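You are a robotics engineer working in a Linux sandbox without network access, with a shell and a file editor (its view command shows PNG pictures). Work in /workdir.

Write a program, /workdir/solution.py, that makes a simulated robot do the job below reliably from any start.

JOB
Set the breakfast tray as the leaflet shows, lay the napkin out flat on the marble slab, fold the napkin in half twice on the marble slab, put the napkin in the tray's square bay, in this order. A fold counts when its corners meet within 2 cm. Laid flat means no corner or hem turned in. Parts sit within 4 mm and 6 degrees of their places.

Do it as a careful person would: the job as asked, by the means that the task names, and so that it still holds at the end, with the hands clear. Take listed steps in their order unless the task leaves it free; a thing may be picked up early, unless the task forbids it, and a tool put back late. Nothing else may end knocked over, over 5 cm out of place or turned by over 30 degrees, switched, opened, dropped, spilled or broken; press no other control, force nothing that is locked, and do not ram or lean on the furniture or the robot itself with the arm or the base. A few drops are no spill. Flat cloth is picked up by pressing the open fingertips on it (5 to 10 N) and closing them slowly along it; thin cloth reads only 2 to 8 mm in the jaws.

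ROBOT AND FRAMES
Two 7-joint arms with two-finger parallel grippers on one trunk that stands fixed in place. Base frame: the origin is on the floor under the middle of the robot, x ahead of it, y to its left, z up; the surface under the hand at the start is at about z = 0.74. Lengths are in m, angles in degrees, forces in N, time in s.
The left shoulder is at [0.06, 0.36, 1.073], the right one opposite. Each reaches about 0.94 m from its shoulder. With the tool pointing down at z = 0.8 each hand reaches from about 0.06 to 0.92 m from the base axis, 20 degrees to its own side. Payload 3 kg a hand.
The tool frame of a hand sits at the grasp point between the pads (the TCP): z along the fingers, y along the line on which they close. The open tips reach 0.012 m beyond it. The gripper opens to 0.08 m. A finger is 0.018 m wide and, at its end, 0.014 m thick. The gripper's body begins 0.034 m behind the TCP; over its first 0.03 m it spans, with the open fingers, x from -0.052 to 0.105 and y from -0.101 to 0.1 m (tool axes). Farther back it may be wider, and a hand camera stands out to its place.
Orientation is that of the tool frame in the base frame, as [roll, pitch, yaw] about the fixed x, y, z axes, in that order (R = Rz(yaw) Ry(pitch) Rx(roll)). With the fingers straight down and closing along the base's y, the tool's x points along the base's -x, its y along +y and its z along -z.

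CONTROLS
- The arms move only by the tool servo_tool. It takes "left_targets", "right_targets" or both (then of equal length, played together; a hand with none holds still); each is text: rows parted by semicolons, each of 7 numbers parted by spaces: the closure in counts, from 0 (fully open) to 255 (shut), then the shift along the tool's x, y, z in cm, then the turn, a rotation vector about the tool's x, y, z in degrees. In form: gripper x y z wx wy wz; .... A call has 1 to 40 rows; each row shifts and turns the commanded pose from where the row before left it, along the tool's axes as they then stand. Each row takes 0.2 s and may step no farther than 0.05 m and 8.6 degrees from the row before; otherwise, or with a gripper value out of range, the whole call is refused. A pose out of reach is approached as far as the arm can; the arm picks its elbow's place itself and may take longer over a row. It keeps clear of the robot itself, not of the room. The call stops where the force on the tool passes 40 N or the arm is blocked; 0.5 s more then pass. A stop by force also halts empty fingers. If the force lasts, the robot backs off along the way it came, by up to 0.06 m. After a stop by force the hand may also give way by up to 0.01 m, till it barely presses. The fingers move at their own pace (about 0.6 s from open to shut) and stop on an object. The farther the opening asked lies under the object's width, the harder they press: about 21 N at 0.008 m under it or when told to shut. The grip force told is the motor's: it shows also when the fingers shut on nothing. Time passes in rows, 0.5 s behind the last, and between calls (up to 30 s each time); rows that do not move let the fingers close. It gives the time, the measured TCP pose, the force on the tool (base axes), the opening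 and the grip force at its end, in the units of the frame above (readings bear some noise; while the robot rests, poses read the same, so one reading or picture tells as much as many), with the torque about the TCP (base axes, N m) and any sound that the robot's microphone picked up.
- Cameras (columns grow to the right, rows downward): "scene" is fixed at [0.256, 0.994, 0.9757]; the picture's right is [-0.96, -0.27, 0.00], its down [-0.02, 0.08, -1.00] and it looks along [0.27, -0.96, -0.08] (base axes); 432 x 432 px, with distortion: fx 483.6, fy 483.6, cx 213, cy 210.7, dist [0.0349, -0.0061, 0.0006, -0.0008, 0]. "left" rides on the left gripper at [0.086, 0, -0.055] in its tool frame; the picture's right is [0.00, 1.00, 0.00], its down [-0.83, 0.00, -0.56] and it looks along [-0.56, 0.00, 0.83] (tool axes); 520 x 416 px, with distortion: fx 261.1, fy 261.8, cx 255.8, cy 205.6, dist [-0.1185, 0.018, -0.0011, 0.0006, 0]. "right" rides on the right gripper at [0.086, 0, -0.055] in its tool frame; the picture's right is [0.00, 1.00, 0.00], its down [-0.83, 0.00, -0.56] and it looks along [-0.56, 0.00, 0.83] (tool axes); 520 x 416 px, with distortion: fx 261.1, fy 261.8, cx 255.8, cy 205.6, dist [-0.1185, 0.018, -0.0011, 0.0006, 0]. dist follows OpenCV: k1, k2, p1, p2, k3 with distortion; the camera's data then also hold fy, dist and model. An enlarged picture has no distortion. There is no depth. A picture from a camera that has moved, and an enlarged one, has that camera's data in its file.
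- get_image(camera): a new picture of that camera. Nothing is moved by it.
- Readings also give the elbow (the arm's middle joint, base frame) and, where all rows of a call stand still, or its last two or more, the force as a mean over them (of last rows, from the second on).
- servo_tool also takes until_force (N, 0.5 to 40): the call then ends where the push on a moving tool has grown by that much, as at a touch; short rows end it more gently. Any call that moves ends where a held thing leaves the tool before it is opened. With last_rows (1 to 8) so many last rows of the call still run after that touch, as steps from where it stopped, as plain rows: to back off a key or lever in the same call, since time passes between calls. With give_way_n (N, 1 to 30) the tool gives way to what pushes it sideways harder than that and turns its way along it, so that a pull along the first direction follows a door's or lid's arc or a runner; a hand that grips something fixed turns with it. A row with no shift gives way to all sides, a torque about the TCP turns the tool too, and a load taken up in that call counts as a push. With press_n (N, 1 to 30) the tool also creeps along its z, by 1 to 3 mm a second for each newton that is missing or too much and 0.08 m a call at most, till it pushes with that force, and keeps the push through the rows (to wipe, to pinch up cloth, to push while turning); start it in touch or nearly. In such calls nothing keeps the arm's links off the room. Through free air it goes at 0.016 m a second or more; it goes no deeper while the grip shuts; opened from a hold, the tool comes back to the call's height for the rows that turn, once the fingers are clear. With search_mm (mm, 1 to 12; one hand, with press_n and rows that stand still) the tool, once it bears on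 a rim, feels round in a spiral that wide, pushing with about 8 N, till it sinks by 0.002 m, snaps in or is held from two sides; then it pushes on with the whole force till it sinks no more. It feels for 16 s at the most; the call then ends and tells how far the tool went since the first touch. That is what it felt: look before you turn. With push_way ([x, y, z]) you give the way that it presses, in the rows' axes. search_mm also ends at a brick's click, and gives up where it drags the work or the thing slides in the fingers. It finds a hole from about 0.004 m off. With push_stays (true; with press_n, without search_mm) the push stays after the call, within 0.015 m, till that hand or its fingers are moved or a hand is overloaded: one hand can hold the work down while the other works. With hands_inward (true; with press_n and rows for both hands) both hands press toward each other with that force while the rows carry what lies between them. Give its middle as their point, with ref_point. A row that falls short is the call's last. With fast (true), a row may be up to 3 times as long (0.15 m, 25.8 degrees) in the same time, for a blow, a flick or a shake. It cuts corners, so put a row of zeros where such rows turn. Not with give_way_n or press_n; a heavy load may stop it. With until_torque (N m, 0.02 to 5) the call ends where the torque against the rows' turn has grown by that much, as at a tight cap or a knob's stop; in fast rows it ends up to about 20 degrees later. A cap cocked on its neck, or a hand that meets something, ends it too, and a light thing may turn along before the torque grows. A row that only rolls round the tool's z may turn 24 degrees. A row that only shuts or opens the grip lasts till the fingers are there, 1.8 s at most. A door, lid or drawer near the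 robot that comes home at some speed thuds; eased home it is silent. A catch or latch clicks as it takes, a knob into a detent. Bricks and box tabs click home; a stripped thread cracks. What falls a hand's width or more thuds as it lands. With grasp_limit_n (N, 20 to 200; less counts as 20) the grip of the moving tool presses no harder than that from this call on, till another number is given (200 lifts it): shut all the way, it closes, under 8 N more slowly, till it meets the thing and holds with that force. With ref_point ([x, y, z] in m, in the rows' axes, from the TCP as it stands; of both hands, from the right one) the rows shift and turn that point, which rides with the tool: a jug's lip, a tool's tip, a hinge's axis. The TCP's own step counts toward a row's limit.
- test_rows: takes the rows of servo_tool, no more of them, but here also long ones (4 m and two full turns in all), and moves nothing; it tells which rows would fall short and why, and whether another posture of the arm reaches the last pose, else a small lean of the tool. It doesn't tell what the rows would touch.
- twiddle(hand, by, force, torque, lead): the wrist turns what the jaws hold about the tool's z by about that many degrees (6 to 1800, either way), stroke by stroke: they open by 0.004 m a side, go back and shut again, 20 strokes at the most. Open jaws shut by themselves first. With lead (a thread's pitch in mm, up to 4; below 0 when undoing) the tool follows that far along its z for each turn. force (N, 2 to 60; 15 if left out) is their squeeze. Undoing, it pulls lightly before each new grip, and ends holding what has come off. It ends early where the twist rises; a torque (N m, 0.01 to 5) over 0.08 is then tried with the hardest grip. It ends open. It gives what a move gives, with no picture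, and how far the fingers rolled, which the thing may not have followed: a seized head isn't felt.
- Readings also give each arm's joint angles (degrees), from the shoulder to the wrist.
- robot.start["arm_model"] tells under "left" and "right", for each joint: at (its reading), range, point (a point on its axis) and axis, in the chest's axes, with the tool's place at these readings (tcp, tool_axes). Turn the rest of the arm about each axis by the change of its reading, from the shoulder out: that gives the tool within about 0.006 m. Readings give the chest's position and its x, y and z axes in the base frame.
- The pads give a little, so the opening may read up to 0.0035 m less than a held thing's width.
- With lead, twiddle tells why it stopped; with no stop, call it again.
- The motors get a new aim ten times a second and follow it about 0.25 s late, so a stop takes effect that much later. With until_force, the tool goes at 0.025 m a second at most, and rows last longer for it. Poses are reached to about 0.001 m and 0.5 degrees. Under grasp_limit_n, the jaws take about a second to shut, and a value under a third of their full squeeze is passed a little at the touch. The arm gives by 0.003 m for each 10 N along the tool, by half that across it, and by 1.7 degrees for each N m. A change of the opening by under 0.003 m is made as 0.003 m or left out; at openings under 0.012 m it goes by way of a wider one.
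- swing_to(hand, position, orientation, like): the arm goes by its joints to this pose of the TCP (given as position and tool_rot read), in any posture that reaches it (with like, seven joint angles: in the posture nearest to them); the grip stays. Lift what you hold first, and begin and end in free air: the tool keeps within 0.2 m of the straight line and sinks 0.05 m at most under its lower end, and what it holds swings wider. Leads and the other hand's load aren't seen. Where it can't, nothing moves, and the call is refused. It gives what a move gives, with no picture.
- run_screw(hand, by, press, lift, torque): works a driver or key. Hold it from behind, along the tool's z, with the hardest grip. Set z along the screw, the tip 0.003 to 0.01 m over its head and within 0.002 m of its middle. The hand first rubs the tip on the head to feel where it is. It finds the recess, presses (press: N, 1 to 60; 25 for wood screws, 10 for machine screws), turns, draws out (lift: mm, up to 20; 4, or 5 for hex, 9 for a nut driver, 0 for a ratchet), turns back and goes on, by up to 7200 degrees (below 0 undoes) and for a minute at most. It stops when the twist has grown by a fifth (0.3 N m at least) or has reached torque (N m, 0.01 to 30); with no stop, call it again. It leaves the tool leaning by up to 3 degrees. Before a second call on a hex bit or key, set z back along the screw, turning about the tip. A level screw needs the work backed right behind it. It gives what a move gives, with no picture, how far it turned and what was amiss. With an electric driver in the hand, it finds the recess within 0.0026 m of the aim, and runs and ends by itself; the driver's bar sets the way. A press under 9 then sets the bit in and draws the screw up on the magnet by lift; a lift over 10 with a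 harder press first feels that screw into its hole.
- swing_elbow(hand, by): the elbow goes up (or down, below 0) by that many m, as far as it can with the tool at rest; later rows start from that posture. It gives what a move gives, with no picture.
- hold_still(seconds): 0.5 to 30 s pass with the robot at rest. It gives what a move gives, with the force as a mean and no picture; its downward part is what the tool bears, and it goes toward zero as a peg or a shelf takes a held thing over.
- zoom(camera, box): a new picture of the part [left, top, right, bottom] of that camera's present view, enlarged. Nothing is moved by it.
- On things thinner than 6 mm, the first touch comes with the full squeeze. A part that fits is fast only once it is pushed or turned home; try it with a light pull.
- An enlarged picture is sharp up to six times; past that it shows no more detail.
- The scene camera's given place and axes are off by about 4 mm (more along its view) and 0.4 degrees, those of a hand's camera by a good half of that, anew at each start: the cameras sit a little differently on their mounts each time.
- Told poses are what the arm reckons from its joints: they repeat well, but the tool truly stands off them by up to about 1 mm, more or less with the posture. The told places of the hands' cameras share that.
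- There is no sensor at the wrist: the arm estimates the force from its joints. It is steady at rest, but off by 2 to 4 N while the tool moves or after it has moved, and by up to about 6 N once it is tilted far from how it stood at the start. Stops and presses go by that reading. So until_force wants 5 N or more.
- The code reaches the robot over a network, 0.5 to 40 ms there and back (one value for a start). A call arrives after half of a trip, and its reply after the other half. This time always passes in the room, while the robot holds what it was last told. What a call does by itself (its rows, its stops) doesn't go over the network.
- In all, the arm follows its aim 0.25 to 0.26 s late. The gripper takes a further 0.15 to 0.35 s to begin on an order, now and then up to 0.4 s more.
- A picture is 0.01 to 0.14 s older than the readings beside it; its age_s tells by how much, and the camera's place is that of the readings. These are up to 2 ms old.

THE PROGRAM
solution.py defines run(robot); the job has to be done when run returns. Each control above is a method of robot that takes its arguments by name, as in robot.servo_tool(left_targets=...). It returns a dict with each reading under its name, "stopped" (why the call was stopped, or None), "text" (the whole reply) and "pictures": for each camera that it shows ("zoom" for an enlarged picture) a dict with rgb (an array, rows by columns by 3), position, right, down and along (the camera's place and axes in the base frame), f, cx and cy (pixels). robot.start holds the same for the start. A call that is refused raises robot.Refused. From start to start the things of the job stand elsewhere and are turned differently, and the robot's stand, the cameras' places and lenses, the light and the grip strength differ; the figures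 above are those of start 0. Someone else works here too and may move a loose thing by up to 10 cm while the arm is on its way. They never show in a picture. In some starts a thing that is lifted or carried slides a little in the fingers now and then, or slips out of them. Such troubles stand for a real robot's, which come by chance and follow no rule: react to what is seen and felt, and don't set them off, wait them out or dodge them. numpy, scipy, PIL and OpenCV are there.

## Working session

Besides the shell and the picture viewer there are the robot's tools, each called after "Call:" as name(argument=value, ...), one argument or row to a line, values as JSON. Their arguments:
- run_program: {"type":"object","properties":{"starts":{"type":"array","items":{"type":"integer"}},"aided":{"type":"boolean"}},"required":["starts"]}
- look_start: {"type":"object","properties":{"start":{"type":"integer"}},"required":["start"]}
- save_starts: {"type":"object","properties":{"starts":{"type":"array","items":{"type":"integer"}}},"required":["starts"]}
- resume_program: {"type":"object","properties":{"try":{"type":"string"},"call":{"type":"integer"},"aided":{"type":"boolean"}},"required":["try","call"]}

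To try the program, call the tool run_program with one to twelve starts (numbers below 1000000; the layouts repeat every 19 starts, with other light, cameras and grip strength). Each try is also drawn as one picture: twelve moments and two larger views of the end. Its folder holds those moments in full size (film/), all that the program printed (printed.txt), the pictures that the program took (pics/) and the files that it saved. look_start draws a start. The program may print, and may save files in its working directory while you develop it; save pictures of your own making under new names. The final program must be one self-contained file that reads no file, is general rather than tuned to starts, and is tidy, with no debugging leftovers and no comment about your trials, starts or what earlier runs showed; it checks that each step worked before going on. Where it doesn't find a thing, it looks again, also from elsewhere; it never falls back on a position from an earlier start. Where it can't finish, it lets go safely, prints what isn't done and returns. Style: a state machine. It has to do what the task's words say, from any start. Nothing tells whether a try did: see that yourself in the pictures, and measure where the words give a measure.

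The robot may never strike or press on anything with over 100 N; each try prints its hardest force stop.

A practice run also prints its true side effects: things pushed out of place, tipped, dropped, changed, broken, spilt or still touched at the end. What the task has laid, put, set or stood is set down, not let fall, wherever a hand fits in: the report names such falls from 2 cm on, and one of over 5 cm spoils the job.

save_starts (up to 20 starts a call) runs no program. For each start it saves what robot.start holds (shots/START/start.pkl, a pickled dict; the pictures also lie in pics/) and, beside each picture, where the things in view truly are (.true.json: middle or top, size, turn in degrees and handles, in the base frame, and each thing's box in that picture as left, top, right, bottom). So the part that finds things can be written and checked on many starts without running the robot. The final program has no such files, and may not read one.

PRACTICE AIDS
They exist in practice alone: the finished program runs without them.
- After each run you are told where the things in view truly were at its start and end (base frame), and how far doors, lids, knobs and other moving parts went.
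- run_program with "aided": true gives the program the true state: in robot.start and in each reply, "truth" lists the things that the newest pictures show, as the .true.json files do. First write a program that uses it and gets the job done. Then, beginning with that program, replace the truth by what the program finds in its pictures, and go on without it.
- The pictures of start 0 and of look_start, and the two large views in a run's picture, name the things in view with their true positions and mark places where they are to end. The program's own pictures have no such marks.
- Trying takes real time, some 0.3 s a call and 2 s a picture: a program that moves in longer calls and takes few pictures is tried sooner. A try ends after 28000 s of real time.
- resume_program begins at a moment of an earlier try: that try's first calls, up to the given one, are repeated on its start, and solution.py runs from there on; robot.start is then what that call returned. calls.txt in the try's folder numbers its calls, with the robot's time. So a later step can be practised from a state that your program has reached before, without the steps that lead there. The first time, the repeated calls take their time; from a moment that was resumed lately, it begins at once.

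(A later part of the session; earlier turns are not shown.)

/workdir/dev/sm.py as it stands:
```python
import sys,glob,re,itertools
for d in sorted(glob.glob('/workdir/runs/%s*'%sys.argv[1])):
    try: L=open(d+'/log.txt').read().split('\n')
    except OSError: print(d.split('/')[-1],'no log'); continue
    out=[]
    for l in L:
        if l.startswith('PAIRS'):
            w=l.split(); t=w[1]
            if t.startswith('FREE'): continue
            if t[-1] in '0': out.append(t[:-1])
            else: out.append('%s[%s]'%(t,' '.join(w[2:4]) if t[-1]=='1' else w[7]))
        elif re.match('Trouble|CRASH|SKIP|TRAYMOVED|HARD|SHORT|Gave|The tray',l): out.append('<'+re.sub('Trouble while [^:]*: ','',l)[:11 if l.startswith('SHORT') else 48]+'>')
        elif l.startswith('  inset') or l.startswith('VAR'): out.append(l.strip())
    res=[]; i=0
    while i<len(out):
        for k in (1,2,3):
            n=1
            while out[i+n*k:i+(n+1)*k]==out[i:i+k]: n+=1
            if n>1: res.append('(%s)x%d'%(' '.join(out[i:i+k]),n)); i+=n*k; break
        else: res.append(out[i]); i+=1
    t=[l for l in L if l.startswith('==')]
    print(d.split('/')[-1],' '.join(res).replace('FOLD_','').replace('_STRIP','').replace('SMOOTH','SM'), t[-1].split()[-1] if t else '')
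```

```bash
cd /workdir; python3 dev/sm.py 057
```

```text
057_start190 <HARD 106.0 {} stopped in row 17 (left hand): the> SPREAD <HARD 216.0 {'press_n': 7} stopped in row 6 (righ> SPREAD iron <SHORT left > <SHORT right> iron SM OFFER FOLD1[5/4 5/4] OFFER1[5/4 6/2] (OFFER1[4/4 6/1])x2 <SHORT left > <the left hand was stopped on its way (fell short> MIDDLE1[4/4 5/2] OFFER1[4/3 6/1] FOLD2[8/8] OFFER2[8/7] (stow[7/6])x4 STOW2[8/7] <The tray is set, and the napkin lies folded in i> 696.2
057_start192 (<SHORT left >)x2 <the left hand was stopped on its way (fell short> <SHORT left > <the left hand was stopped on its way (fell short> (SPREAD)x2 iron <SHORT left > <SHORT right> iron SM OFFER FOLD1[3/3 10/5] OFFER1[1/1 10/8] OFFER1[1/1 9/6] (OFFER1[1/1 8/6])x2 (OFFER1[1/1 9/7])x2 OFFER1[1/1 10/8] OFFER1[1/1 10/7] OFFER1[1/1 10/8] OFFER1[1/1 9/7] <SHORT left > <the left hand was stopped on its way (fell short> MIDDLE1[1/1 10/3] <Gave up: time> 846.8
057_start195 SPREAD TURN MIDDLE (SPREAD TURN)x2 (SPREAD)x2 TURN SPREAD iron <SHORT left > <SHORT right> iron SM OFFER FOLD1[9/8 10/9] OFFER1[8/8 13/9] (OFFER1[8/8 10/8])x2 OFFER1[8/8 9/6] <Gave up: time> 849.9
057_start196 SPREAD iron <SHORT left > <SHORT right> iron SM OFFER FOLD1[2/1 3/2] OFFER1[1/1 2/1] OFFER1[1/1 3/2] OFFER1[2/1 3/2] OFFER1[1/0 3/2] OFFER1[1/1 3/2] OFFER1[2/1 3/2] (OFFER1[1/1 3/2])x3 OFFER1[2/2 2/2] OFFER1[1/1 3/2] OFFER1[1/1 2/2] OFFER1[2/2 3/2] (OFFER1[2/2 2/2])x2 OFFER1[1/1 2/2] OFFER1[2/2 2/2] <Gave up: time> 844.6
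057_start198 SPREAD SM OFFER FOLD1[11/9 12/12] OFFER1[11/10 11/11] OFFER1[10/10 11/10] FOLD2[15/15] OFFER2[15/15] (stow[16/16])x2 stow[16/15] stow[16/16] STOW2[16/16] VAR refetch (SPREAD)x6 SM <Gave up: time> 827.9
057_start201 SPREAD iron <SHORT left > <SHORT right> iron SM TURN SPREAD SM OFFER FOLD1[12/12 13/11] OFFER1[12/12 17/16] OFFER1[11/11 16/15] OFFER1[12/12 15/15] <HARD 568.0 {'press_n': 4} stopped in row 3 (righ> (OFFER1[12/12 15/15])x2 (OFFER1[11/11 14/13])x2 OFFER1[11/11 15/15] OFFER1[11/11 14/14] <HARD 781.3 {'press_n': 4} stopped in row 3 (righ> OFFER1[11/11 15/15] <HARD 803.4 {} stopped in row 1 (right hand): the> <the left hand was stopped on its way (stopped in> MIDDLE1[6/3 10/10] OFFER1[10/10 11/9] <Gave up: time> 837.4
057_start202 <HARD 108.4 {} stopped in row 3 (left hand): the > SPREAD (SM)x2 OFFER HANG_OUT MIDDLE SM OFFER FOLD1[1/1 5/5] OFFER1[2/2 4/4] OFFER1[2/1 4/4] FOLD2[5/5] OFFER2[5/5] stow[5/5] stow[5/4] stow[5/5] stow[6/6] STOW2[6/6] <The tray is set, and the napkin lies folded in i> 602.6
057_start203 SPREAD TURN SPREAD SM OFFER FOLD1[14/14 25/24] (SPREAD)x5 (SM)x2 (OFFER)x2 FOLD1[14/14 17/9] OFFER1[14/14 18/9] OFFER1[16/16 18/9] <Gave up: time> 831.7
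057_start205 (<SHORT left >)x2 SPREAD <SHORT left > SPREAD TURN SPREAD iron <SHORT left > <SHORT right> iron SM OFFER FOLD1[6/6 19/16] OFFER1[9/8 21/18] OFFER1[8/8 20/17] FOLD2[20/18] OFFER2[21/19] (stow[23/22])x2 stow[33/31] stow[36/36] STOW2[36/35] (SPREAD)x2 OFFER HANG_OUT MIDDLE <Gave up: time> 847.4
057_start206 SPREAD SM OFFER FOLD1[5/5 11/8] OFFER1[5/4 9/7] OFFER1[5/4 8/6] FOLD2[11/9] OFFER2[12/9] (stow[12/9])x2 stow[9/7] stow[10/7] STOW2[10/8] VAR refetch (SPREAD)x7 <Gave up: time> 842.0
057_start207 <HARD 108.2 {} stopped in row 16 (left hand): the> (SPREAD)x2 SM OFFER FOLD1[11/11 25/12] OFFER1[11/11 19/12] FOLD2[28/26] OFFER2[29/27] stow[28/27] stow[28/28] stow[28/27] stow[27/26] STOW2[27/26] VAR refetch (SPREAD)x8 <Gave up: time> 848.4
057_start208 <HARD 102.7 {} stopped in row 14 (left hand): the> SPREAD iron <SHORT left > iron (SM)x2 (OFFER)x2 HANG_OUT MIDDLE SM OFFER FOLD1[8/8 11/11] OFFER1[9/8 10/9] OFFER1[10/9 10/9] OFFER1[9/8 9/9] OFFER1[9/8 9/8] (OFFER1[9/8 9/9])x3 OFFER1[8/8 9/8] (OFFER1[9/8 9/9])x2 FOLD2[24/24] <Gave up: time> 843.4
```

```bash
cd /workdir; wc -l src/*; cat src/70_napkin.py
```

```text
   384 src/10_base.py
    69 src/20_calib.py
    95 src/25_outlines.py
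   214 src/30_parts.py
   207 src/40_room.py
   378 src/50_tray.py
   134 src/55_fallen.py
   157 src/60_cloth.py
   668 src/70_napkin.py
   276 src/90_job.py
  2582 total
# ---------------------------------------------------------------- handling the napkin

TOUCH = TABLE + TIP
HOVER = TABLE + 0.09
JAWS = 0.04
PINCH_WAYS = ((0.01, 0.01, 45), (0.012, 0.007, 0), (0.007, 0.012, 90))
TABLE_EDGE = -0.225
OVERHANG = 0.017
SCOOP_LEANS, CARRY_LEAN = (-30, -25, -20), -10
READY_X, READY_Z = 0.39, 0.13
WELL_OUT = 0.8
FOLDED_SIZE = NAPKIN * np.array([[1, 1], [1, 0.5], [0.5, 0.5]])


def pinch_pose(frame, way, yaw, pitch=0.0, lean=(0.0, 0.0)):
    """The pose, near that yaw, that closes on a corner. The way gives the place from its tip and the inward line."""
    return pose(to_world(frame, way[:2]), TOUCH, yaw + wrap(frame[2] + way[2] + 90 - yaw, 180), pitch, lean)


def adjacent(a, b):
    return sum(a.kind) % 2 != sum(b.kind) % 2


def hanging_yaw(hand, pair):
    """The yaw at which to take that hand's corner for the jaws to come square to the hem as it hangs between the hands."""
    frame = pair[hand].frame
    x, y = to_frame(frame, pair[OTHER[hand]].frame[:2])
    hem, turn = (frame[2], 45) if x > y else (frame[2] + 90, -45)
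    return -90 * SIDE[hand] - turn - wrap(-90 * SIDE[hand] - hem)


def side_by_side(frame, z, half, lean=0.0):
    """The poses of both hands on either side of a frame, closing along it and leaning ahead.

    Close hands lean apart. A hand far out leans inward, so that its wrist stays bent.
    """
    poses = {}
    for hand, s in SIDE.items():
        place = to_world(frame, (0, s * half))
        outward = 6 if 0 < half < 0.1 else -120 * max(s * place[1] - 0.13, 0)
        poses[hand] = pose(place, TABLE + z, frame[2] - 90 * s, 0, lean * unit(frame[2]) + outward * unit(frame[2] + 90 * s))
    return poses


def ahead(frame, distance):
    return np.append(to_world(frame, (distance, 0)), frame[2])


def paths(*stages):
    return {hand: [stage[hand] for stage in stages] for hand in stages[0]}


class NapkinHandler:
    """Spreads, folds and stows the napkin.

    A pinch off the flat leaves a crease, so it is used only to open the heap. For all else an end is slid out
    over the table's edge, where a finger gets under it.
    """

    # The stages of a fold: how far the hands are short of the far end, how high, and how they lean.
    FOLD_OVER = ((0.14, 0.135, CARRY_LEAN), (0.085, 0.085, CARRY_LEAN))
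    FOLD_DOWN = ((0.045, 0.048, 0), (0.019, 0.023, 0))
    FOLD_AGAIN = ((0.1, 0.08, CARRY_LEAN), (0.085, 0.125, CARRY_LEAN))

    def __init__(self, cell):
        self.cell, self.arms, self.room = cell, cell.arms, cell.room
        self.view = self.sheet = self.end = None
        self.heading = self.expected_y = 0.0
        self.folds = None
        self.kinds = {}
        self.missed = []

    @property
    def line(self):
        """How far left of the slab's middle the napkin is worked on, so that both arms are at ease."""
        return np.clip(-self.room.slab[1], 0.015, 0.045)

    @property
    def top(self):
        return CLOTH + 0.003 * (self.folds or 0)

    @property
    def brink(self):
        """Where an end has to lie for the fingers to get under it. Of two loose layers, the lower one may be shorter."""
        return TABLE_EDGE - OVERHANG - 0.006 * (self.folds == 1)

    def place(self, x, y):
        """A frame on the slab that faces away from the robot."""
        return np.append(self.room.on_slab(x, y), self.room.slab[2])

    # looking

    def overview(self, hand, x=0.0, y=0.0):
        """An enlarged picture of the slab, or of a place beside it, from above."""
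        room = self.room
        self.arms.set_opening(hand, OPEN)
        for attempt, (distance, slant) in enumerate(((0.47, 24), (0.47, 24), (0.47, 31), (0.44, 38))):
            if attempt == 1:
                self.cell.park(hand)
            if self.cell.travel(hand, viewpoint(room.on_slab(x + 0.09, y), distance, 0, slant)):
                if self.arms.twist(hand) > 45:
                    self.arms.swing(hand, self.arms.aim[hand])
                return self.arms.zoom(hand, lift(to_world(room.slab, rectangle((x - 0.03, y), (0.44, 0.54))), TABLE))
        raise Trouble("there is no view of the slab")

    def ground(self):
        """The part of the table on which the napkin may lie."""
        return to_world(self.room.slab, make_grid((TABLE_EDGE + 0.003, -0.5), (self.leaflet_foot() + 0.03, 0.34), 0.0015))

    def survey(self):
        """Finds the napkin as it lies now, following it where it runs out of the picture."""
        room, y, elsewhere = self.room, self.expected_y, [0.0, -0.27, 0.25]
        for _ in range(6):
            hand = "left" if y > 0.05 and room.on_slab(0, y)[1] > 0.1 else "right"
            self.cell.park(OTHER[hand])
            self.view = self.overview(hand, y=y)
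            self.sheet = find_sheet(self.view, self.ground(), self.heading)
            note(self.view, (), "survey")  #dev
            print("  sheet", self.sheet and (to_frame(room.slab, self.sheet.frame), self.sheet.size, round(self.sheet.fill, 3)))  #dev
            if self.sheet:
                across = to_frame(room.slab, self.sheet.points)[:, 1]
                if np.abs(across - y).max() < 0.26:
                    self.heading = self.sheet.frame[2]
                    return
                y = (across.min() + across.max()) / 2
            else:
                elsewhere = [other for other in elsewhere if other != y]
                if not elsewhere:
                    break
                y = elsewhere[0]
        raise Trouble("the napkin is nowhere to be seen")

    def leaflet_foot(self):
        """How far ahead of the slab's middle the leaflet begins."""
        room = self.room
        return min(to_frame(room.slab, to_world(room.leaflet, [[0, -0.17], [0, 0.17]]))[:, 0])

    def open_corner(self, far, hand):
        """That corner of the napkin's rectangle, told by its checks."""
        guess = sheet_corner(self.sheet, far, hand)
        return max((fit_corner(self.view, guess._replace(kind=kind), 0.014, 8) for kind in KINDS), key=lambda c: c.score)

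    def on_slab(self):
        return np.all(np.abs(to_frame(self.room.slab, self.sheet.points)) < SLAB / 2 + 0.008)

    def reaches_edge(self):
        return to_frame(self.room.slab, self.sheet.points)[:, 0].min() < TABLE_EDGE + 0.006

    def has_size(self, folds):
        """Whether the napkin is a smooth rectangle, as large as that many folds leave it."""
        excess = self.sheet.size - FOLDED_SIZE[folds]
        return self.sheet.fill > 0.86 and np.all((excess > -0.016) & (excess < 0.026))

    def is_narrow(self):
        """Whether the napkin lies open but for a strip along one of its sides."""
        length, width = self.sheet.size
        return self.sheet.fill > 0.86 and length > NAPKIN - 0.004 and 0.25 < width < NAPKIN - 0.003

    def lies_flat(self):
        """Whether the napkin shows its whole square, with all four corners turned out. Notes which is which."""
        if not self.has_size(0):
            return False
        corners = {(far, hand): self.open_corner(far, hand) for far in (False, True) for hand in HANDS}
        print("  flat", *["%d%d %.2f %s" % (*c.kind, c.score, c.frame) for c in corners.values()])  #dev
        self.kinds = {hand: corners[False, hand].kind for hand in HANDS}
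        return min(corner.score for corner in corners.values()) > WELL_OUT

    def corners_meet(self, slack=0.0):
        """Whether the corners that the last fold laid on top have come to lie on those below."""
        if self.folds == 1:
            sheet = Sheet(self.sheet.frame + [0, 0, 90], self.sheet.size[::-1])
            tops = [sheet_corner(sheet, True, hand)._replace(kind=kind[::-1]) for hand, kind in self.kinds.items()]
            print("  tips", [round(fit_corner(self.view, top, 0.014, 8).score, 2) for top in tops])  #dev
            if min(fit_corner(self.view, top, 0.014, 8).score for top in tops) < 0.7:
                return False
        else:
            sheet, (along_hem, along_side) = self.sheet, self.kinds["left"]
            tops = [sheet_corner(sheet, True, "left")._replace(kind=(along_hem, 1 - along_side))]
        shift = max(layer_shift(self.view, top) for top in tops)
        print("  meet", np.round(shift * 1000), np.round(sheet.size * 1000))  #dev
        return max(shift - 0.005, *(self.sheet.size - 1.025 * FOLDED_SIZE[self.folds])) < 0.0135 + slack

    def find_hem(self):
        """Notes a hem that lies straight and faces the robot, with both corners out. False where there is none."""
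        corners = find_corners(self.view, self.sheet.points.min(0) - 0.02, self.sheet.points.max(0) + 0.02)
        for left, right in itertools.permutations([corner for corner in corners if corner.score > 0.85], 2):
            across = (left.frame - right.frame)[:2]
            askew = wrap(bearing(across) - 90 - np.array([left.frame[2] + 90, right.frame[2], self.room.slab[2]]))
            if adjacent(left, right) and abs(norm(across) - NAPKIN) < 0.012 and np.all(np.abs(askew) < (10, 10, 35)):
                self.end = end_between(self.view, left.frame[:2], right.frame[:2], self.top)
                return True
        return False

    def note_near_end(self):
        """Notes the end of the flat or folded napkin that is to be lifted next."""
        if self.folds == 0:
            corners = [self.open_corner(False, hand) for hand in HANDS]
        else:
            corners = [fit_corner(self.view, sheet_corner(self.sheet, False, hand), 0.009, 5) for hand in HANDS]
        note(self.view, corners, "end")  #dev
        self.end = end_between(self.view, *(corner.frame[:2] for corner in corners), self.top)

    def follows_end(self):
        self.end = self.end and follow_end(self.view, self.end, self.top)
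        return self.end is not None

    def end_places(self, *insets):
        """Where the noted end lies in the slab's frame, that far in from its left and its right side."""
        return {hand: to_frame(self.room.slab, to_world(self.end.frame, (0, SIDE[hand] * (self.end.width / 2 - inset))))
                for hand, inset in zip(HANDS, insets or (0, 0))}

    def overhangs(self):
        """Whether the noted end sticks out over the table's edge as far as the fingers need."""
        places = np.array(list(self.end_places().values()))
        print("  end", *places)  #dev
        return np.all(np.abs(places[:, 0] - self.brink) < 0.0045)

    def near_bay(self):
        return norm(to_frame(self.room.tray, self.sheet.frame[:2]) - BAY) < 0.08

    def in_bay(self):
        reach = np.abs(to_frame(self.room.tray, self.sheet.points) - BAY).max(-1)
        print("  bay", to_frame(self.room.tray, self.sheet.frame[:2]) - BAY, np.percentile(reach, [99, 99.8, 100]))  #dev
        return np.percentile(reach, 99.8) < BAY_SIDE / 2

    # the fingers

    def stances(self, hand, corner, yaw):
        """The ways, pitches and poses in which the hand has room to pinch there, with both fingers on the table."""
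        for way, turn, pitch in itertools.product(PINCH_WAYS, (0, -180, 180), (0, -15, 15)):
            p = pinch_pose(corner.frame, way, yaw + turn, pitch)
            nearest = to_frame(self.room.slab, p[:2])[0] - JAWS / 2 * abs(unit(p[3])[1])
            if (nearest > TABLE_EDGE + 0.003 and wrist_allows(hand, p) and arm_strain(hand, p) < 1
                    and self.room.clearance(shifted(p, dz=0.01), hand_points(JAWS)) > 0.005):
                yield way, pitch, p

    def hover(self, hand, corner, yaw):
        """Takes the hand over the cloth in the first way that has room. Gives that way and the hand's pitch."""
        self.arms.set_opening(hand, JAWS)
        for way, pitch, p in self.stances(hand, corner, yaw):
            if self.cell.travel(hand, at_height(p, HOVER)) and self.arms.reaches({hand: [p]}):
                return way, pitch
        raise Trouble(f"the {hand} hand cannot get at the napkin")

    def touch(self, hand, p):
        """Lowers the fingertips until they bear on the cloth."""
        if self.arms.move(hand, shifted(p, dz=0.03), settle=2):
            raise Trouble("something is in the way of the fingers")
        self.arms.move(hand, shifted(p, dz=-0.008), step=0.004, until_force=5)

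    def pinch(self, hand, p):
        """Presses the open fingertips on the cloth, closes them along it and lifts it a little."""
        arms = self.arms
        self.touch(hand, p)
        arms.grip([hand], JAWS, JAWS, 0.014, 0, 0, 0, press_n=7)
        arms.aim[hand] = arms.measured(hand)
        print("  PINCH", hand, p, arms.aim[hand][2], arms.opening(hand))  #dev
        arms.move(hand, shifted(p, dz=0.025), step=0.01, settle=1)
        print("    width", arms.opening(hand))  #dev
        return self.holds(hand)

    def holds(self, hand):
        return self.arms.closure[hand] == counts(0) and self.arms.opening(hand) > 0.0001

    def half_span(self):
        return norm((self.arms.aim["left"] - self.arms.aim["right"])[:2]) / 2

    def rise(self, hand):
        """Opens the fingers and takes them off the cloth."""
        arms = self.arms
        arms.set_opening(hand, JAWS)
        arms.move(hand, arms.aim[hand], at_height(arms.aim[hand], max(arms.aim[hand][2], HOVER)), settle=2)

    def release(self, hand):
        self.arms.grip([hand], JAWS, JAWS)
        self.rise(hand)
        with self.cell.keeping_off(OTHER[hand]):
            self.cell.park(hand)

    def carry(self, waypoints, **options):
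        stopped = self.arms.move_both(waypoints, **options)
        print("  carry", *[(self.arms.measured(h)[:4], self.arms.opening(h)) for h in waypoints], stopped or "")  #dev
        if stopped or not all(self.holds(hand) for hand in waypoints):
            raise Trouble(f"the napkin was not carried ({stopped or 'it slipped'})")

    def let_go(self, strokes, opening=0.03):
        """Opens the fingers and strokes the cloth that they held flat, each hand by its own shift."""
        arms = self.arms
        for hand in strokes:
            arms.set_opening(hand, opening)
        arms.move_both({hand: [arms.aim[hand]] for hand in strokes}, settle=3)
        ends = {hand: shifted(arms.aim[hand], *stroke) for hand, stroke in strokes.items()}
        arms.move_both({hand: [end] for hand, end in ends.items()}, step=0.008)
        arms.move_both({hand: [at_height(end, HOVER)] for hand, end in ends.items()}, step=0.02)

    def slide(self, start, goal, floor=TABLE, yaw=0.0):
        """Presses the open fingers on the napkin at one frame and slides it to the other.

        The cloth lags a little behind the fingers, so they go that much farther, and never by a short way.
        """
        arms, hand = self.arms, "right"
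        turn = 1.04 * (goal[2] - start[2])
        direct = norm((goal - start)[:2]) > 0.025 or self.folds != 2 or floor > TABLE
< truncated lines 315-421 >
...oth(paths(side_by_side(self.place(x, line), z, half + 0.013, CARRY_LEAN)), step=0.0015, until_force=5)
        print("  taut", half, self.half_span(), end.width, aside, arms.force("left"), arms.force("right"))  #dev
        intool(self, "taut")  #dev
        return line, aside, self.half_span() - 0.0015

    # laying it flat

    def take(self, hand, grip, yaw):
        """Takes the napkin by a corner, where a close look shows that, or by a place on its rim, each time deeper in."""
        self.missed.append(grip.frame[:2])
        print("  take", hand, grip)  #dev
        way, pitch = self.hover(hand, grip, yaw)
        for depth in (0.0, 0.008, 0.016):
            if grip.kind:
                view = self.arms.look(hand)
                grip, depth = fit_corner(view, grip, 0.024, 12), 0.0
                note(view, [grip])  #dev
                if grip.score < 0.55:
                    break
            if self.pinch(hand, pinch_pose(grip.frame, np.add(way, (depth, depth, 0)), self.arms.aim[hand][3], pitch)):
                return
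            self.rise(hand)
        raise Trouble("the napkin was not caught")

    def best_pair(self, grips):
        """The grips for both hands that are most like the two ends of one hem, or None."""
        middle, options = self.sheet.points.mean(0), []
        for left, right in itertools.permutations(grips, 2):
            across = (left.frame - right.frame)[:2]
            if 0.2 < norm(across) < 0.335 and (not (left.kind and right.kind) or adjacent(left, right)):
                aside = abs((middle - left.frame[:2]) @ unit(bearing(across) + 90))
                through_middle = max(norm(across) - 0.25, 0) * max(0.05 - aside, 0)
                worth = left.score + right.score + across[1] - 5 * max(0.03 - across[1], 0) - 300 * through_middle
                options.append((worth, {"left": left, "right": right}))
        for worth, pair in sorted(options, key=lambda option: -option[0])[:200]:
            if all(any(self.stances(hand, grip, hanging_yaw(hand, pair))) for hand, grip in pair.items()):
                print("  pair", round(worth, 2))  #dev
                return pair
        return None

    def draw_out(self, hand):
        """Lifts the napkin by what the hand holds of it, and lays it out toward the hand's own side."""
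        arms, s = self.arms, SIDE[hand]
        places = ((-0.15, -0.1, 0.42), (-0.1, -0.02, 0.26), (0.0, 0.11, 0.08), (0.03, 0.15, 0.05), (0.03, 0.15, 0.02))
        path = [pose(self.room.on_slab(x, 0.02 + s * y), TABLE + z, -45 * s) for x, y, z in places]
        self.carry({hand: [at_height(arms.aim[hand], max(arms.aim[hand][2], TABLE + 0.2)), *path]}, step=0.03, settle=2)
        self.let_go({hand: (0.01, 0.02 * s)})
        self.missed.clear()

    def shake_out(self, grips):
        """Takes the napkin by the best grip alone and draws it out. Where no grip has room, as in the bay, it takes the middle."""
        for grip in grips:
            hand = "left" if grip.frame[1] > self.room.slab[1] - 0.03 else "right"
            if any(self.stances(hand, grip, -90 * SIDE[hand])):
                self.cell.park(OTHER[hand])
                self.take(hand, grip, -90 * SIDE[hand])
                return self.draw_out(hand)
        middle = pose(self.sheet.points.mean(0), TIP + (TRAY_FLOOR if self.near_bay() else TABLE), 0)
        self.cell.park("left")
        self.arms.set_opening("right", JAWS)
        if not (self.cell.travel("right", at_height(middle, HOVER)) and self.pinch("right", middle)):
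            raise Trouble("the napkin was not caught")
        self.draw_out("right")

    def spread(self, one_handed):
        """Takes the napkin by the two likeliest corners of a hem, stretches it between them and lays it down."""
        grips = [grip for grip in find_grips(self.view, self.sheet) if all(norm(grip.frame[:2] - place) > 0.03 for place in self.missed)]
        self.folds, self.heading, self.expected_y = None, self.room.slab[2], 0.0
        pair = None if one_handed else self.best_pair(grips)
        note(self.view, pair.values() if pair else grips[:1], "pair")  #dev
        if not pair:
            return self.shake_out(grips)
        first, second = sorted(HANDS, key=lambda hand: pair[hand].score)
        self.cell.park(second)
        self.take(first, pair[first], hanging_yaw(first, pair))
        with self.cell.keeping_off(first):
            self.take(second, pair[second], hanging_yaw(second, pair))
        half = self.stretch()
        if 0.12 < half < 0.195:
            return self.lay_down(half)
        self.release(first)
        self.draw_out(second)

    def abreast(self, x, z, half, yaw=-90, lean=0):
        """The poses of both hands, side by side over the slab; the yaw is the left one's."""
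        line = 0.02 + max(half - 0.145, 0)
        return {hand: pose(self.room.on_slab(x, line + SIDE[hand] * half), TABLE + z, SIDE[hand] * yaw, 0, (lean, 0))
                for hand in HANDS}

    def stretch(self):
        """Hangs the napkin between the hands and draws it taut. Gives half of the span."""
        arms = self.arms
        half = min(self.half_span(), 0.12)
        raised = {hand: at_height(arms.aim[hand], TABLE + 0.14) for hand in HANDS}
        self.carry(paths(raised, self.abreast(-0.1, 0.36, half)), step=0.03, settle=2)
        for hand in HANDS:
            arms.raise_elbow(hand)
        arms.move_both(paths(self.abreast(-0.1, 0.36, 0.2)), step=0.006, until_force=5)
        half = norm((arms.measured("left") - arms.measured("right"))[:2]) / 2
        print("  half", half, arms.force("left"), arms.force("right"))  #dev
        snap(arms.robot, "taut")  #dev
        if not all(self.holds(hand) for hand in HANDS):
            raise Trouble("the napkin slipped")
        return half

    def lay_down(self, half):
        """Lets the hanging napkin down beyond the table's edge, and draws it over that and along the slab."""
        half -= 0.005
        end = min(0.12, self.leaflet_foot() - 0.035)
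        for back, lean in ((-0.28, 12), (-0.26, 12), (-0.24, 0)):
            way = paths(self.abreast(back, 0.36, half, lean=lean), self.abreast(back, 0.2, half, lean=lean),
                        self.abreast(-0.2, 0.15, half), self.abreast(-0.05, 0.06, half, -45), self.abreast(end - 0.04, 0.035, half, 0))
            if self.arms.reaches(way):
                break
        print("  back", back)  #dev
        self.carry(way, step=0.025)
        self.carry(paths(self.abreast(end, 0.017, half, 0)), step=0.01, settle=1)
        self.let_go({hand: (0, 0.04 * SIDE[hand]) for hand in HANDS})
        self.missed.clear()

    def smooth(self, hand, corner, turned_in):
        """Pins the cloth beside a corner with one finger, and strokes the tip out flat with the other.

        A tip that is turned in gets a long stroke, which meets it head on where there is room for that.
        """
        arms, hem = self.arms, 0 if abs(wrap(corner.frame[2] - self.heading, 180)) > 45 else 90
        ways = [(0.006, 0.006, 45), (0, 0.024, 0) if hem == 0 else (0.024, 0, 90)] if turned_in else []
        ways.append((0, 0.011, 0) if hem == 0 else (0.011, 0, 90))
        opening = 0.078 if turned_in else 0.055
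        for way, pitch in itertools.product(ways, (0, -8, -16)):
            inward = unit(corner.frame[2] + way[2])
            end = shifted(pinch_pose(corner.frame, way, 0, pitch, 1.4 * inward), *(opening / 2 * inward))
            start = shifted(end, *((opening / 2 - 0.0045) * inward))
            if self.room.clearance(shifted(end, dz=0.007), hand_points(opening)):
                arms.set_opening(hand, 0.013)
                if self.cell.travel(hand, at_height(start, HOVER)):
                    self.touch(hand, start)
                    arms.move_fingers({hand: at_height(end, arms.aim[hand][2])}, opening, round(opening / 0.006), press_n=4)
                    print("  smooth", way, pitch, arms.aim[hand], arms.opening(hand), arms.force(hand))  #dev
                    arms.move(hand, at_height(arms.aim[hand], HOVER), step=0.02)
                    return
        print("  NOROOM")  #dev

    def smooth_corners(self, again):
        """Smooths the corners that do not lie well, and at first also the far ones, which have been pinched."""
        for hand, far in itertools.product(("right", "left"), (True, False)):
            corner = self.open_corner(far, hand)
            if corner.score < 0.88 or (far and not again):
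                self.cell.park(OTHER[hand])
                self.smooth(hand, corner, corner.score < WELL_OUT and (again or not far))

    def hang_out(self):
        """Hangs the napkin from the noted hem, so that what is turned in falls out, and draws it down on the slab."""
        arms = self.arms
        line, _, half = self.lift_end(-0.17, 0.2)
        far = min(0.17, self.leaflet_foot() - 0.015)
        high, over = (side_by_side(self.place(x, line), 0.36, half, CARRY_LEAN) for x in (-0.12, far - 0.02))
        low = side_by_side(self.place(far - 0.35, line), 0.028, half, SCOOP_LEANS[0])
        self.carry(paths(high, over), step=0.025, settle=4)
        snap(arms.robot, "over")  #dev
        self.carry(paths(low), step=0.02, settle=1)
        arms.move_fingers({hand: shifted(arms.aim[hand], -0.004) for hand in HANDS}, 0.025, 5)
        clear = ({hand: shifted(arms.aim[hand], x, 0, z) for hand in HANDS} for x, z in ((-0.02, 0.02), (-0.01, 0.05)))
        arms.move_both(paths(*clear, side_by_side(self.place(-0.15, line), 0.16, half, CARRY_LEAN)), step=0.02)
        self.heading = self.room.slab[2]

    # folding

    def fold(self):
        """Takes the near end by both sides and lays it on the far end, which it finds on the way.

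        Where the lower layer has been drawn along, the end is lifted and laid once more.
        """
        arms, folds, width = self.arms, self.folds, self.end.width
        far = min(0.045, self.leaflet_foot() - 0.095)
        deeper = {hand: TABLE_EDGE - OVERHANG - place[0] for hand, place in self.end_places().items()}
        line, aside, half = self.lift_end(far - 0.224, 0.16)

        def carry_over(corners, stages):
            left, right = (corner.frame[:2] for corner in corners.values())
            end = np.append((left + right) / 2, bearing(left - right) - 90)
            end[:2] = to_world(end, ((-0.004, 0.002)[folds], aside + (norm(left - right) - width) / 2 * folds))
            for stage, (back, z, lean) in enumerate(stages):
                goals = {hand: side_by_side(ahead(end, -back - deeper[hand]), z + 0.003 * folds, half, lean)[hand] for hand in HANDS}
                self.carry(paths(goals), step=0.015, settle=2 * (stage == len(stages) - 1))
            return end[2]

        below = Sheet(self.place(far - 0.08, line - aside), np.array([0.16, width]))
        corners = {hand: sheet_corner(below, True, hand) for hand in HANDS}
        carry_over(corners, self.FOLD_OVER)
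        snap(arms.robot, "k1")  #dev
        corners = self.far_corners(corners, 0.0, 0.03)
        heading = carry_over(corners, self.FOLD_DOWN)
        for _ in range(2):
            intool(self, "end")  #dev
            seen = self.far_corners(corners, 0.012, 0.024)
            drawn = {hand: (seen[hand].frame - corners[hand].frame)[:2] @ unit(heading) for hand in HANDS}
            print("  drawn", [round(d * 1000) for d in drawn.values()])  #dev
            if sum(drawn.values()) < 0.026:
                break
            corners = {hand: c._replace(frame=c.frame + lift(drawn[hand] * unit(heading), 0)) for hand, c in corners.items()}
            heading = carry_over(corners, self.FOLD_AGAIN + self.FOLD_DOWN)
        arms.move_fingers({hand: shifted(arms.aim[hand], *(0.025 * unit(heading))) for hand in HANDS}, 0.026, 8)
        arms.move_both({hand: [at_height(arms.aim[hand], HOVER)] for hand in HANDS}, step=0.02)
        self.heading, self.folds = heading - 90 * (folds == 0), folds + 1

    def far_corners(self, corners, farther, doubt):
        """The corners of the lower layer, where the hands see them beside the layer that they hold."""
        views = {hand: self.arms.look(hand) for hand in HANDS}
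        seen = {hand: fit_corner(views[hand], corner._replace(frame=corner.frame + [farther, 0, 0]), doubt, 330 * doubt)
                for hand, corner in corners.items()}
        [note(views[h], [seen[h]], "end" if farther else "k1") for h in HANDS]  #dev
        if min(corner.score for corner in seen.values()) < 0.62:
            raise Trouble("the far corners of the napkin do not show")
        return seen

    # putting it away

    def stow(self):
        """Takes the napkin by its last fold, turns that toward the tray and draws it over the rim into the bay."""
        arms, room, hand = self.arms, self.room, "right"
        line = to_frame(room.slab, self.end.frame[:2])[1]
        self.scoop([hand])
        self.end = None
        turning = []
        for share in np.linspace(0, 1, 7)[1:]:
            heading = room.slab[2] + 90 * share
            place = room.on_slab(-0.155 + 0.03 * share, line) - (0.078 + 0.015 * share) * unit(heading)
            turning.append(pose(place, TABLE + 0.02 + 0.012 * share, heading + 90, 0, SCOOP_LEANS[0] * max(1 - 2 * share, 0) * unit(room.slab[2])))
        self.carry({hand: turning}, step=0.01, turn=4, settle=1)
        report(arms.robot, "stow")  #dev
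        drawing = [pose(to_world(room.tray, BAY + (x, y)), TABLE + z, room.tray[2] + 180)
                   for x, y, z in ((0.01, 0.2, 0.05), (0.003, 0.14, 0.075), (0, 0.04, 0.075), (0, -0.01, 0.055), (0, -0.05, 0.042))]
        for part in (drawing[:2], drawing[2:3], drawing[3:]):
            self.carry({hand: part}, step=0.015, settle=1)
            report(arms.robot, "stow")  #dev
        arms.move_fingers({hand: shifted(arms.aim[hand], dy=-0.005)}, 0.026, 5)
        arms.move(hand, at_height(arms.aim[hand], HOVER), step=0.02)
        self.heading, self.expected_y = room.tray[2] + 90, -0.29

    def centre_in_bay(self):
        tray = self.room.tray
        self.slide(self.sheet.frame, np.append(to_world(tray, BAY), tray[2] + 90), TRAY_FLOOR)

    def free_hands(self):
        """Lets down on the slab what the hands still hold up of the napkin, and takes them off it."""
        arms = self.arms
        high = [hand for hand in HANDS if self.holds(hand) and arms.aim[hand][2] > TABLE + 0.09]
        if high:
            self.folds = self.end = None
            for hand in set(HANDS) - set(high):
                self.release(hand)
            shift = self.room.on_slab(-0.03, self.line) - np.mean([arms.aim[hand][:2] for hand in high], 0)
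            over = {hand: shifted(arms.aim[hand], *shift) for hand in high}
            for goals in (over, {hand: at_height(p, TABLE + 0.06) for hand, p in over.items()}):
                arms.move_both(paths(goals), step=0.025)
        arms.grip(HANDS, JAWS, JAWS)
        for hand in sorted(HANDS, key=lambda hand: -arms.aim[hand][2]):
            self.release(hand)
```

```bash
cd /workdir; sed -n 310,425p src/70_napkin.py
```

```text
        self.touch(hand, first)
        z = arms.aim[hand][2]
        stopped = arms.move(hand, pose(via, z, first[3]), pose(beyond, z, yaw + turn / 2), step=0.008, turn=4, press_n=4, settle=1)
        arms.aim[hand] = arms.measured(hand)
        print("  slide", stopped, arms.aim[hand])  #dev
        arms.move(hand, at_height(arms.aim[hand], HOVER), step=0.02)
        self.heading += goal[2] - start[2]

    def slide_to_middle(self):
        """Slides the napkin onto the slab, as near to its middle as the leaflet allows.

        The fingers take it by the part that goes ahead, for cloth that is pushed buckles.
        """
        sheet = self.sheet
        goal = self.place(min(self.leaflet_foot() - 0.006, 0.14) - sheet.size[0] / 2, self.line)
        lead = unit(bearing(to_frame(sheet.frame, goal[:2]))) * np.maximum(sheet.size / 2 - 0.06, 0)
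        self.slide(*(np.append(to_world(frame, lead), frame[2]) for frame in (sheet.frame, goal)))

    def turn_side_near(self):
        """Turns a napkin that has a side hem turned in, so that the other side faces the robot."""
        sheet = self.sheet
        side = max(HANDS, key=lambda hand: sum(self.open_corner(far, hand).score for far in (False, True)))
        goal = self.place(TABLE_EDGE + 0.045 + sheet.size[1] / 2, self.line)
        self.slide(sheet.frame, goal + [0, 0, 90 * SIDE[side]])
        self.heading = self.room.slab[2]

    def drag(self, start, goal, half):
        """Presses the fingers of both hands on the napkin, on either side of one frame, and draws it to the other."""
        arms = self.arms
        first, last = (side_by_side(frame, TIP + 0.003 * (self.folds or 0), half) for frame in (start, goal))
        for hand in ("right", "left"):
            arms.set_opening(hand, 0.02)
            with self.cell.keeping_off(OTHER[hand]):
                if not self.cell.travel(hand, at_height(first[hand], HOVER)):
                    raise Trouble(f"the {hand} hand cannot get over the napkin")
            self.touch(hand, first[hand])
            lag = 0.0015 * unit(bearing(last[hand] - first[hand]))
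            last[hand] = at_height(shifted(last[hand], *lag), arms.aim[hand][2])
        stopped = arms.move_both(paths(last), step=0.008, turn=4, press_n=4, settle=1)
        arms.aim = {hand: arms.measured(hand) for hand in HANDS}
        print("  drag", stopped, *[(arms.aim[h] - last[h])[:3] * 1000 for h in HANDS], arms.force("left"), arms.force("right"))  #dev
        arms.move_both({hand: [at_height(arms.aim[hand], HOVER)] for hand in HANDS}, step=0.02)
        self.heading += goal[2] - start[2]

    def offer(self):
        """Slides the napkin till the noted end sticks out over the table's edge: by its middle where it has to be turned."""
        end, self.end = self.end, None
        goal = self.place(self.brink, self.line)
        if self.folds == 2 or abs(wrap(goal[2] - end.frame[2])) > 40:
            self.slide(*(ahead(frame, FOLDED_SIZE[self.folds][0] / 2) for frame in (end.frame, goal)))
        else:
            self.drag(ahead(end.frame, 0.055), ahead(goal, 0.055), max(end.width / 2 - 0.035, 0.065))
        self.end = end._replace(frame=goal)

    def under_end(self, hands, lean, out, z, opening=OPEN):
        """The poses at the noted end that have the lower fingertips that far out from the table's edge and that far over it."""
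        places = self.end_places(*((0.022, 0.012) if self.folds == 1 else (0.016 if len(hands) == 2 else self.end.width / 2,) * 2))
        leaning = side_by_side(self.place(0, self.line), 0, (places["left"] - places["right"])[1] / 2, lean)
        poses = {}
        for hand in hands:
            _, across, along = axes(leaning[hand]).T
            tip = lift(self.room.on_slab(TABLE_EDGE - out, places[hand][1]), TABLE + z)
            poses[hand] = np.append(tip + SIDE[hand] * opening / 2 * across - TIP * along, leaning[hand][3:])
        return poses

    def scoop(self, hands):
        """Gets a finger of each hand under the overhanging end, lifts that on it and shuts the jaws on it."""
        arms, folds = self.arms, self.folds or 0
        depth, height = 0.028 - 0.003 * folds, 0.007 + 0.005 * folds
        way = ((0.042, 0.02), (0.019, -depth), (0.007, -depth), (0.007, -0.004), (0.002, height))
        for hand in hands:
            ready = self.place(max(-0.17, READY_X - self.room.slab[0]), self.line)
            arms.swing(hand, side_by_side(ready, READY_Z, 0.16, SCOOP_LEANS[0])[hand], -120)
            arms.set_opening(hand, OPEN)
        for lean in SCOOP_LEANS:
            stages = [self.under_end(hands, lean, *place) for place in way]
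            if arms.reaches(paths(stages[0], self.under_end(hands, lean, 0.024, -depth - 0.005))):
                break
        stopped = arms.move_both(paths(stages[0]), step=0.03) or arms.move_both(paths(*stages[1:]), step=0.006, settle=1)
        print("  joints", lean, *[arms.reading[hand + "_joint angles"] for hand in hands], stopped)  #dev
        snap(arms.robot, "under")  #dev
        if stopped or arms.move_fingers(self.under_end(hands, lean, *way[-1], 0), 0, 18):
            raise Trouble("the fingers did not get under the napkin")
        intool(self, "shut")  #dev
        [fingers(self, hand, "shut") for hand in hands]  #dev
        if not all(self.holds(hand) for hand in hands):
            raise Trouble("the napkin's end was not caught")

    def lift_end(self, x, z):
        """Lifts the noted end by both sides to that place and draws it taut.

        Gives the line between the hands, how far left of the end's middle that is, and half of their span.
        """
        arms, end = self.arms, self.end
        self.scoop(("right", "left"))
        self.end, self.folds = None, None
        middle, half = (arms.aim["left"] + arms.aim["right"])[:2] / 2, self.half_span()
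        line, aside = to_frame(self.room.slab, middle)[1], to_frame(end.frame, middle)[1]
        self.carry(paths(side_by_side(self.place(-0.215, line), 0.08, half, CARRY_LEAN),
                         side_by_side(self.place(x, line), z, half, CARRY_LEAN)), step=0.02, settle=2)
        arms.move_both(paths(side_by_side(self.place(x, line), z, half + 0.013, CARRY_LEAN)), step=0.0015, until_force=5)
        print("  taut", half, self.half_span(), end.width, aside, arms.force("left"), arms.force("right"))  #dev
        intool(self, "taut")  #dev
        return line, aside, self.half_span() - 0.0015

    # laying it flat

    def take(self, hand, grip, yaw):
        """Takes the napkin by a corner, where a close look shows that, or by a place on its rim, each time deeper in."""
        self.missed.append(grip.frame[:2])
        print("  take", hand, grip)  #dev
        way, pitch = self.hover(hand, grip, yaw)
        for depth in (0.0, 0.008, 0.016):
            if grip.kind:
                view = self.arms.look(hand)
                grip, depth = fit_corner(view, grip, 0.024, 12), 0.0
```

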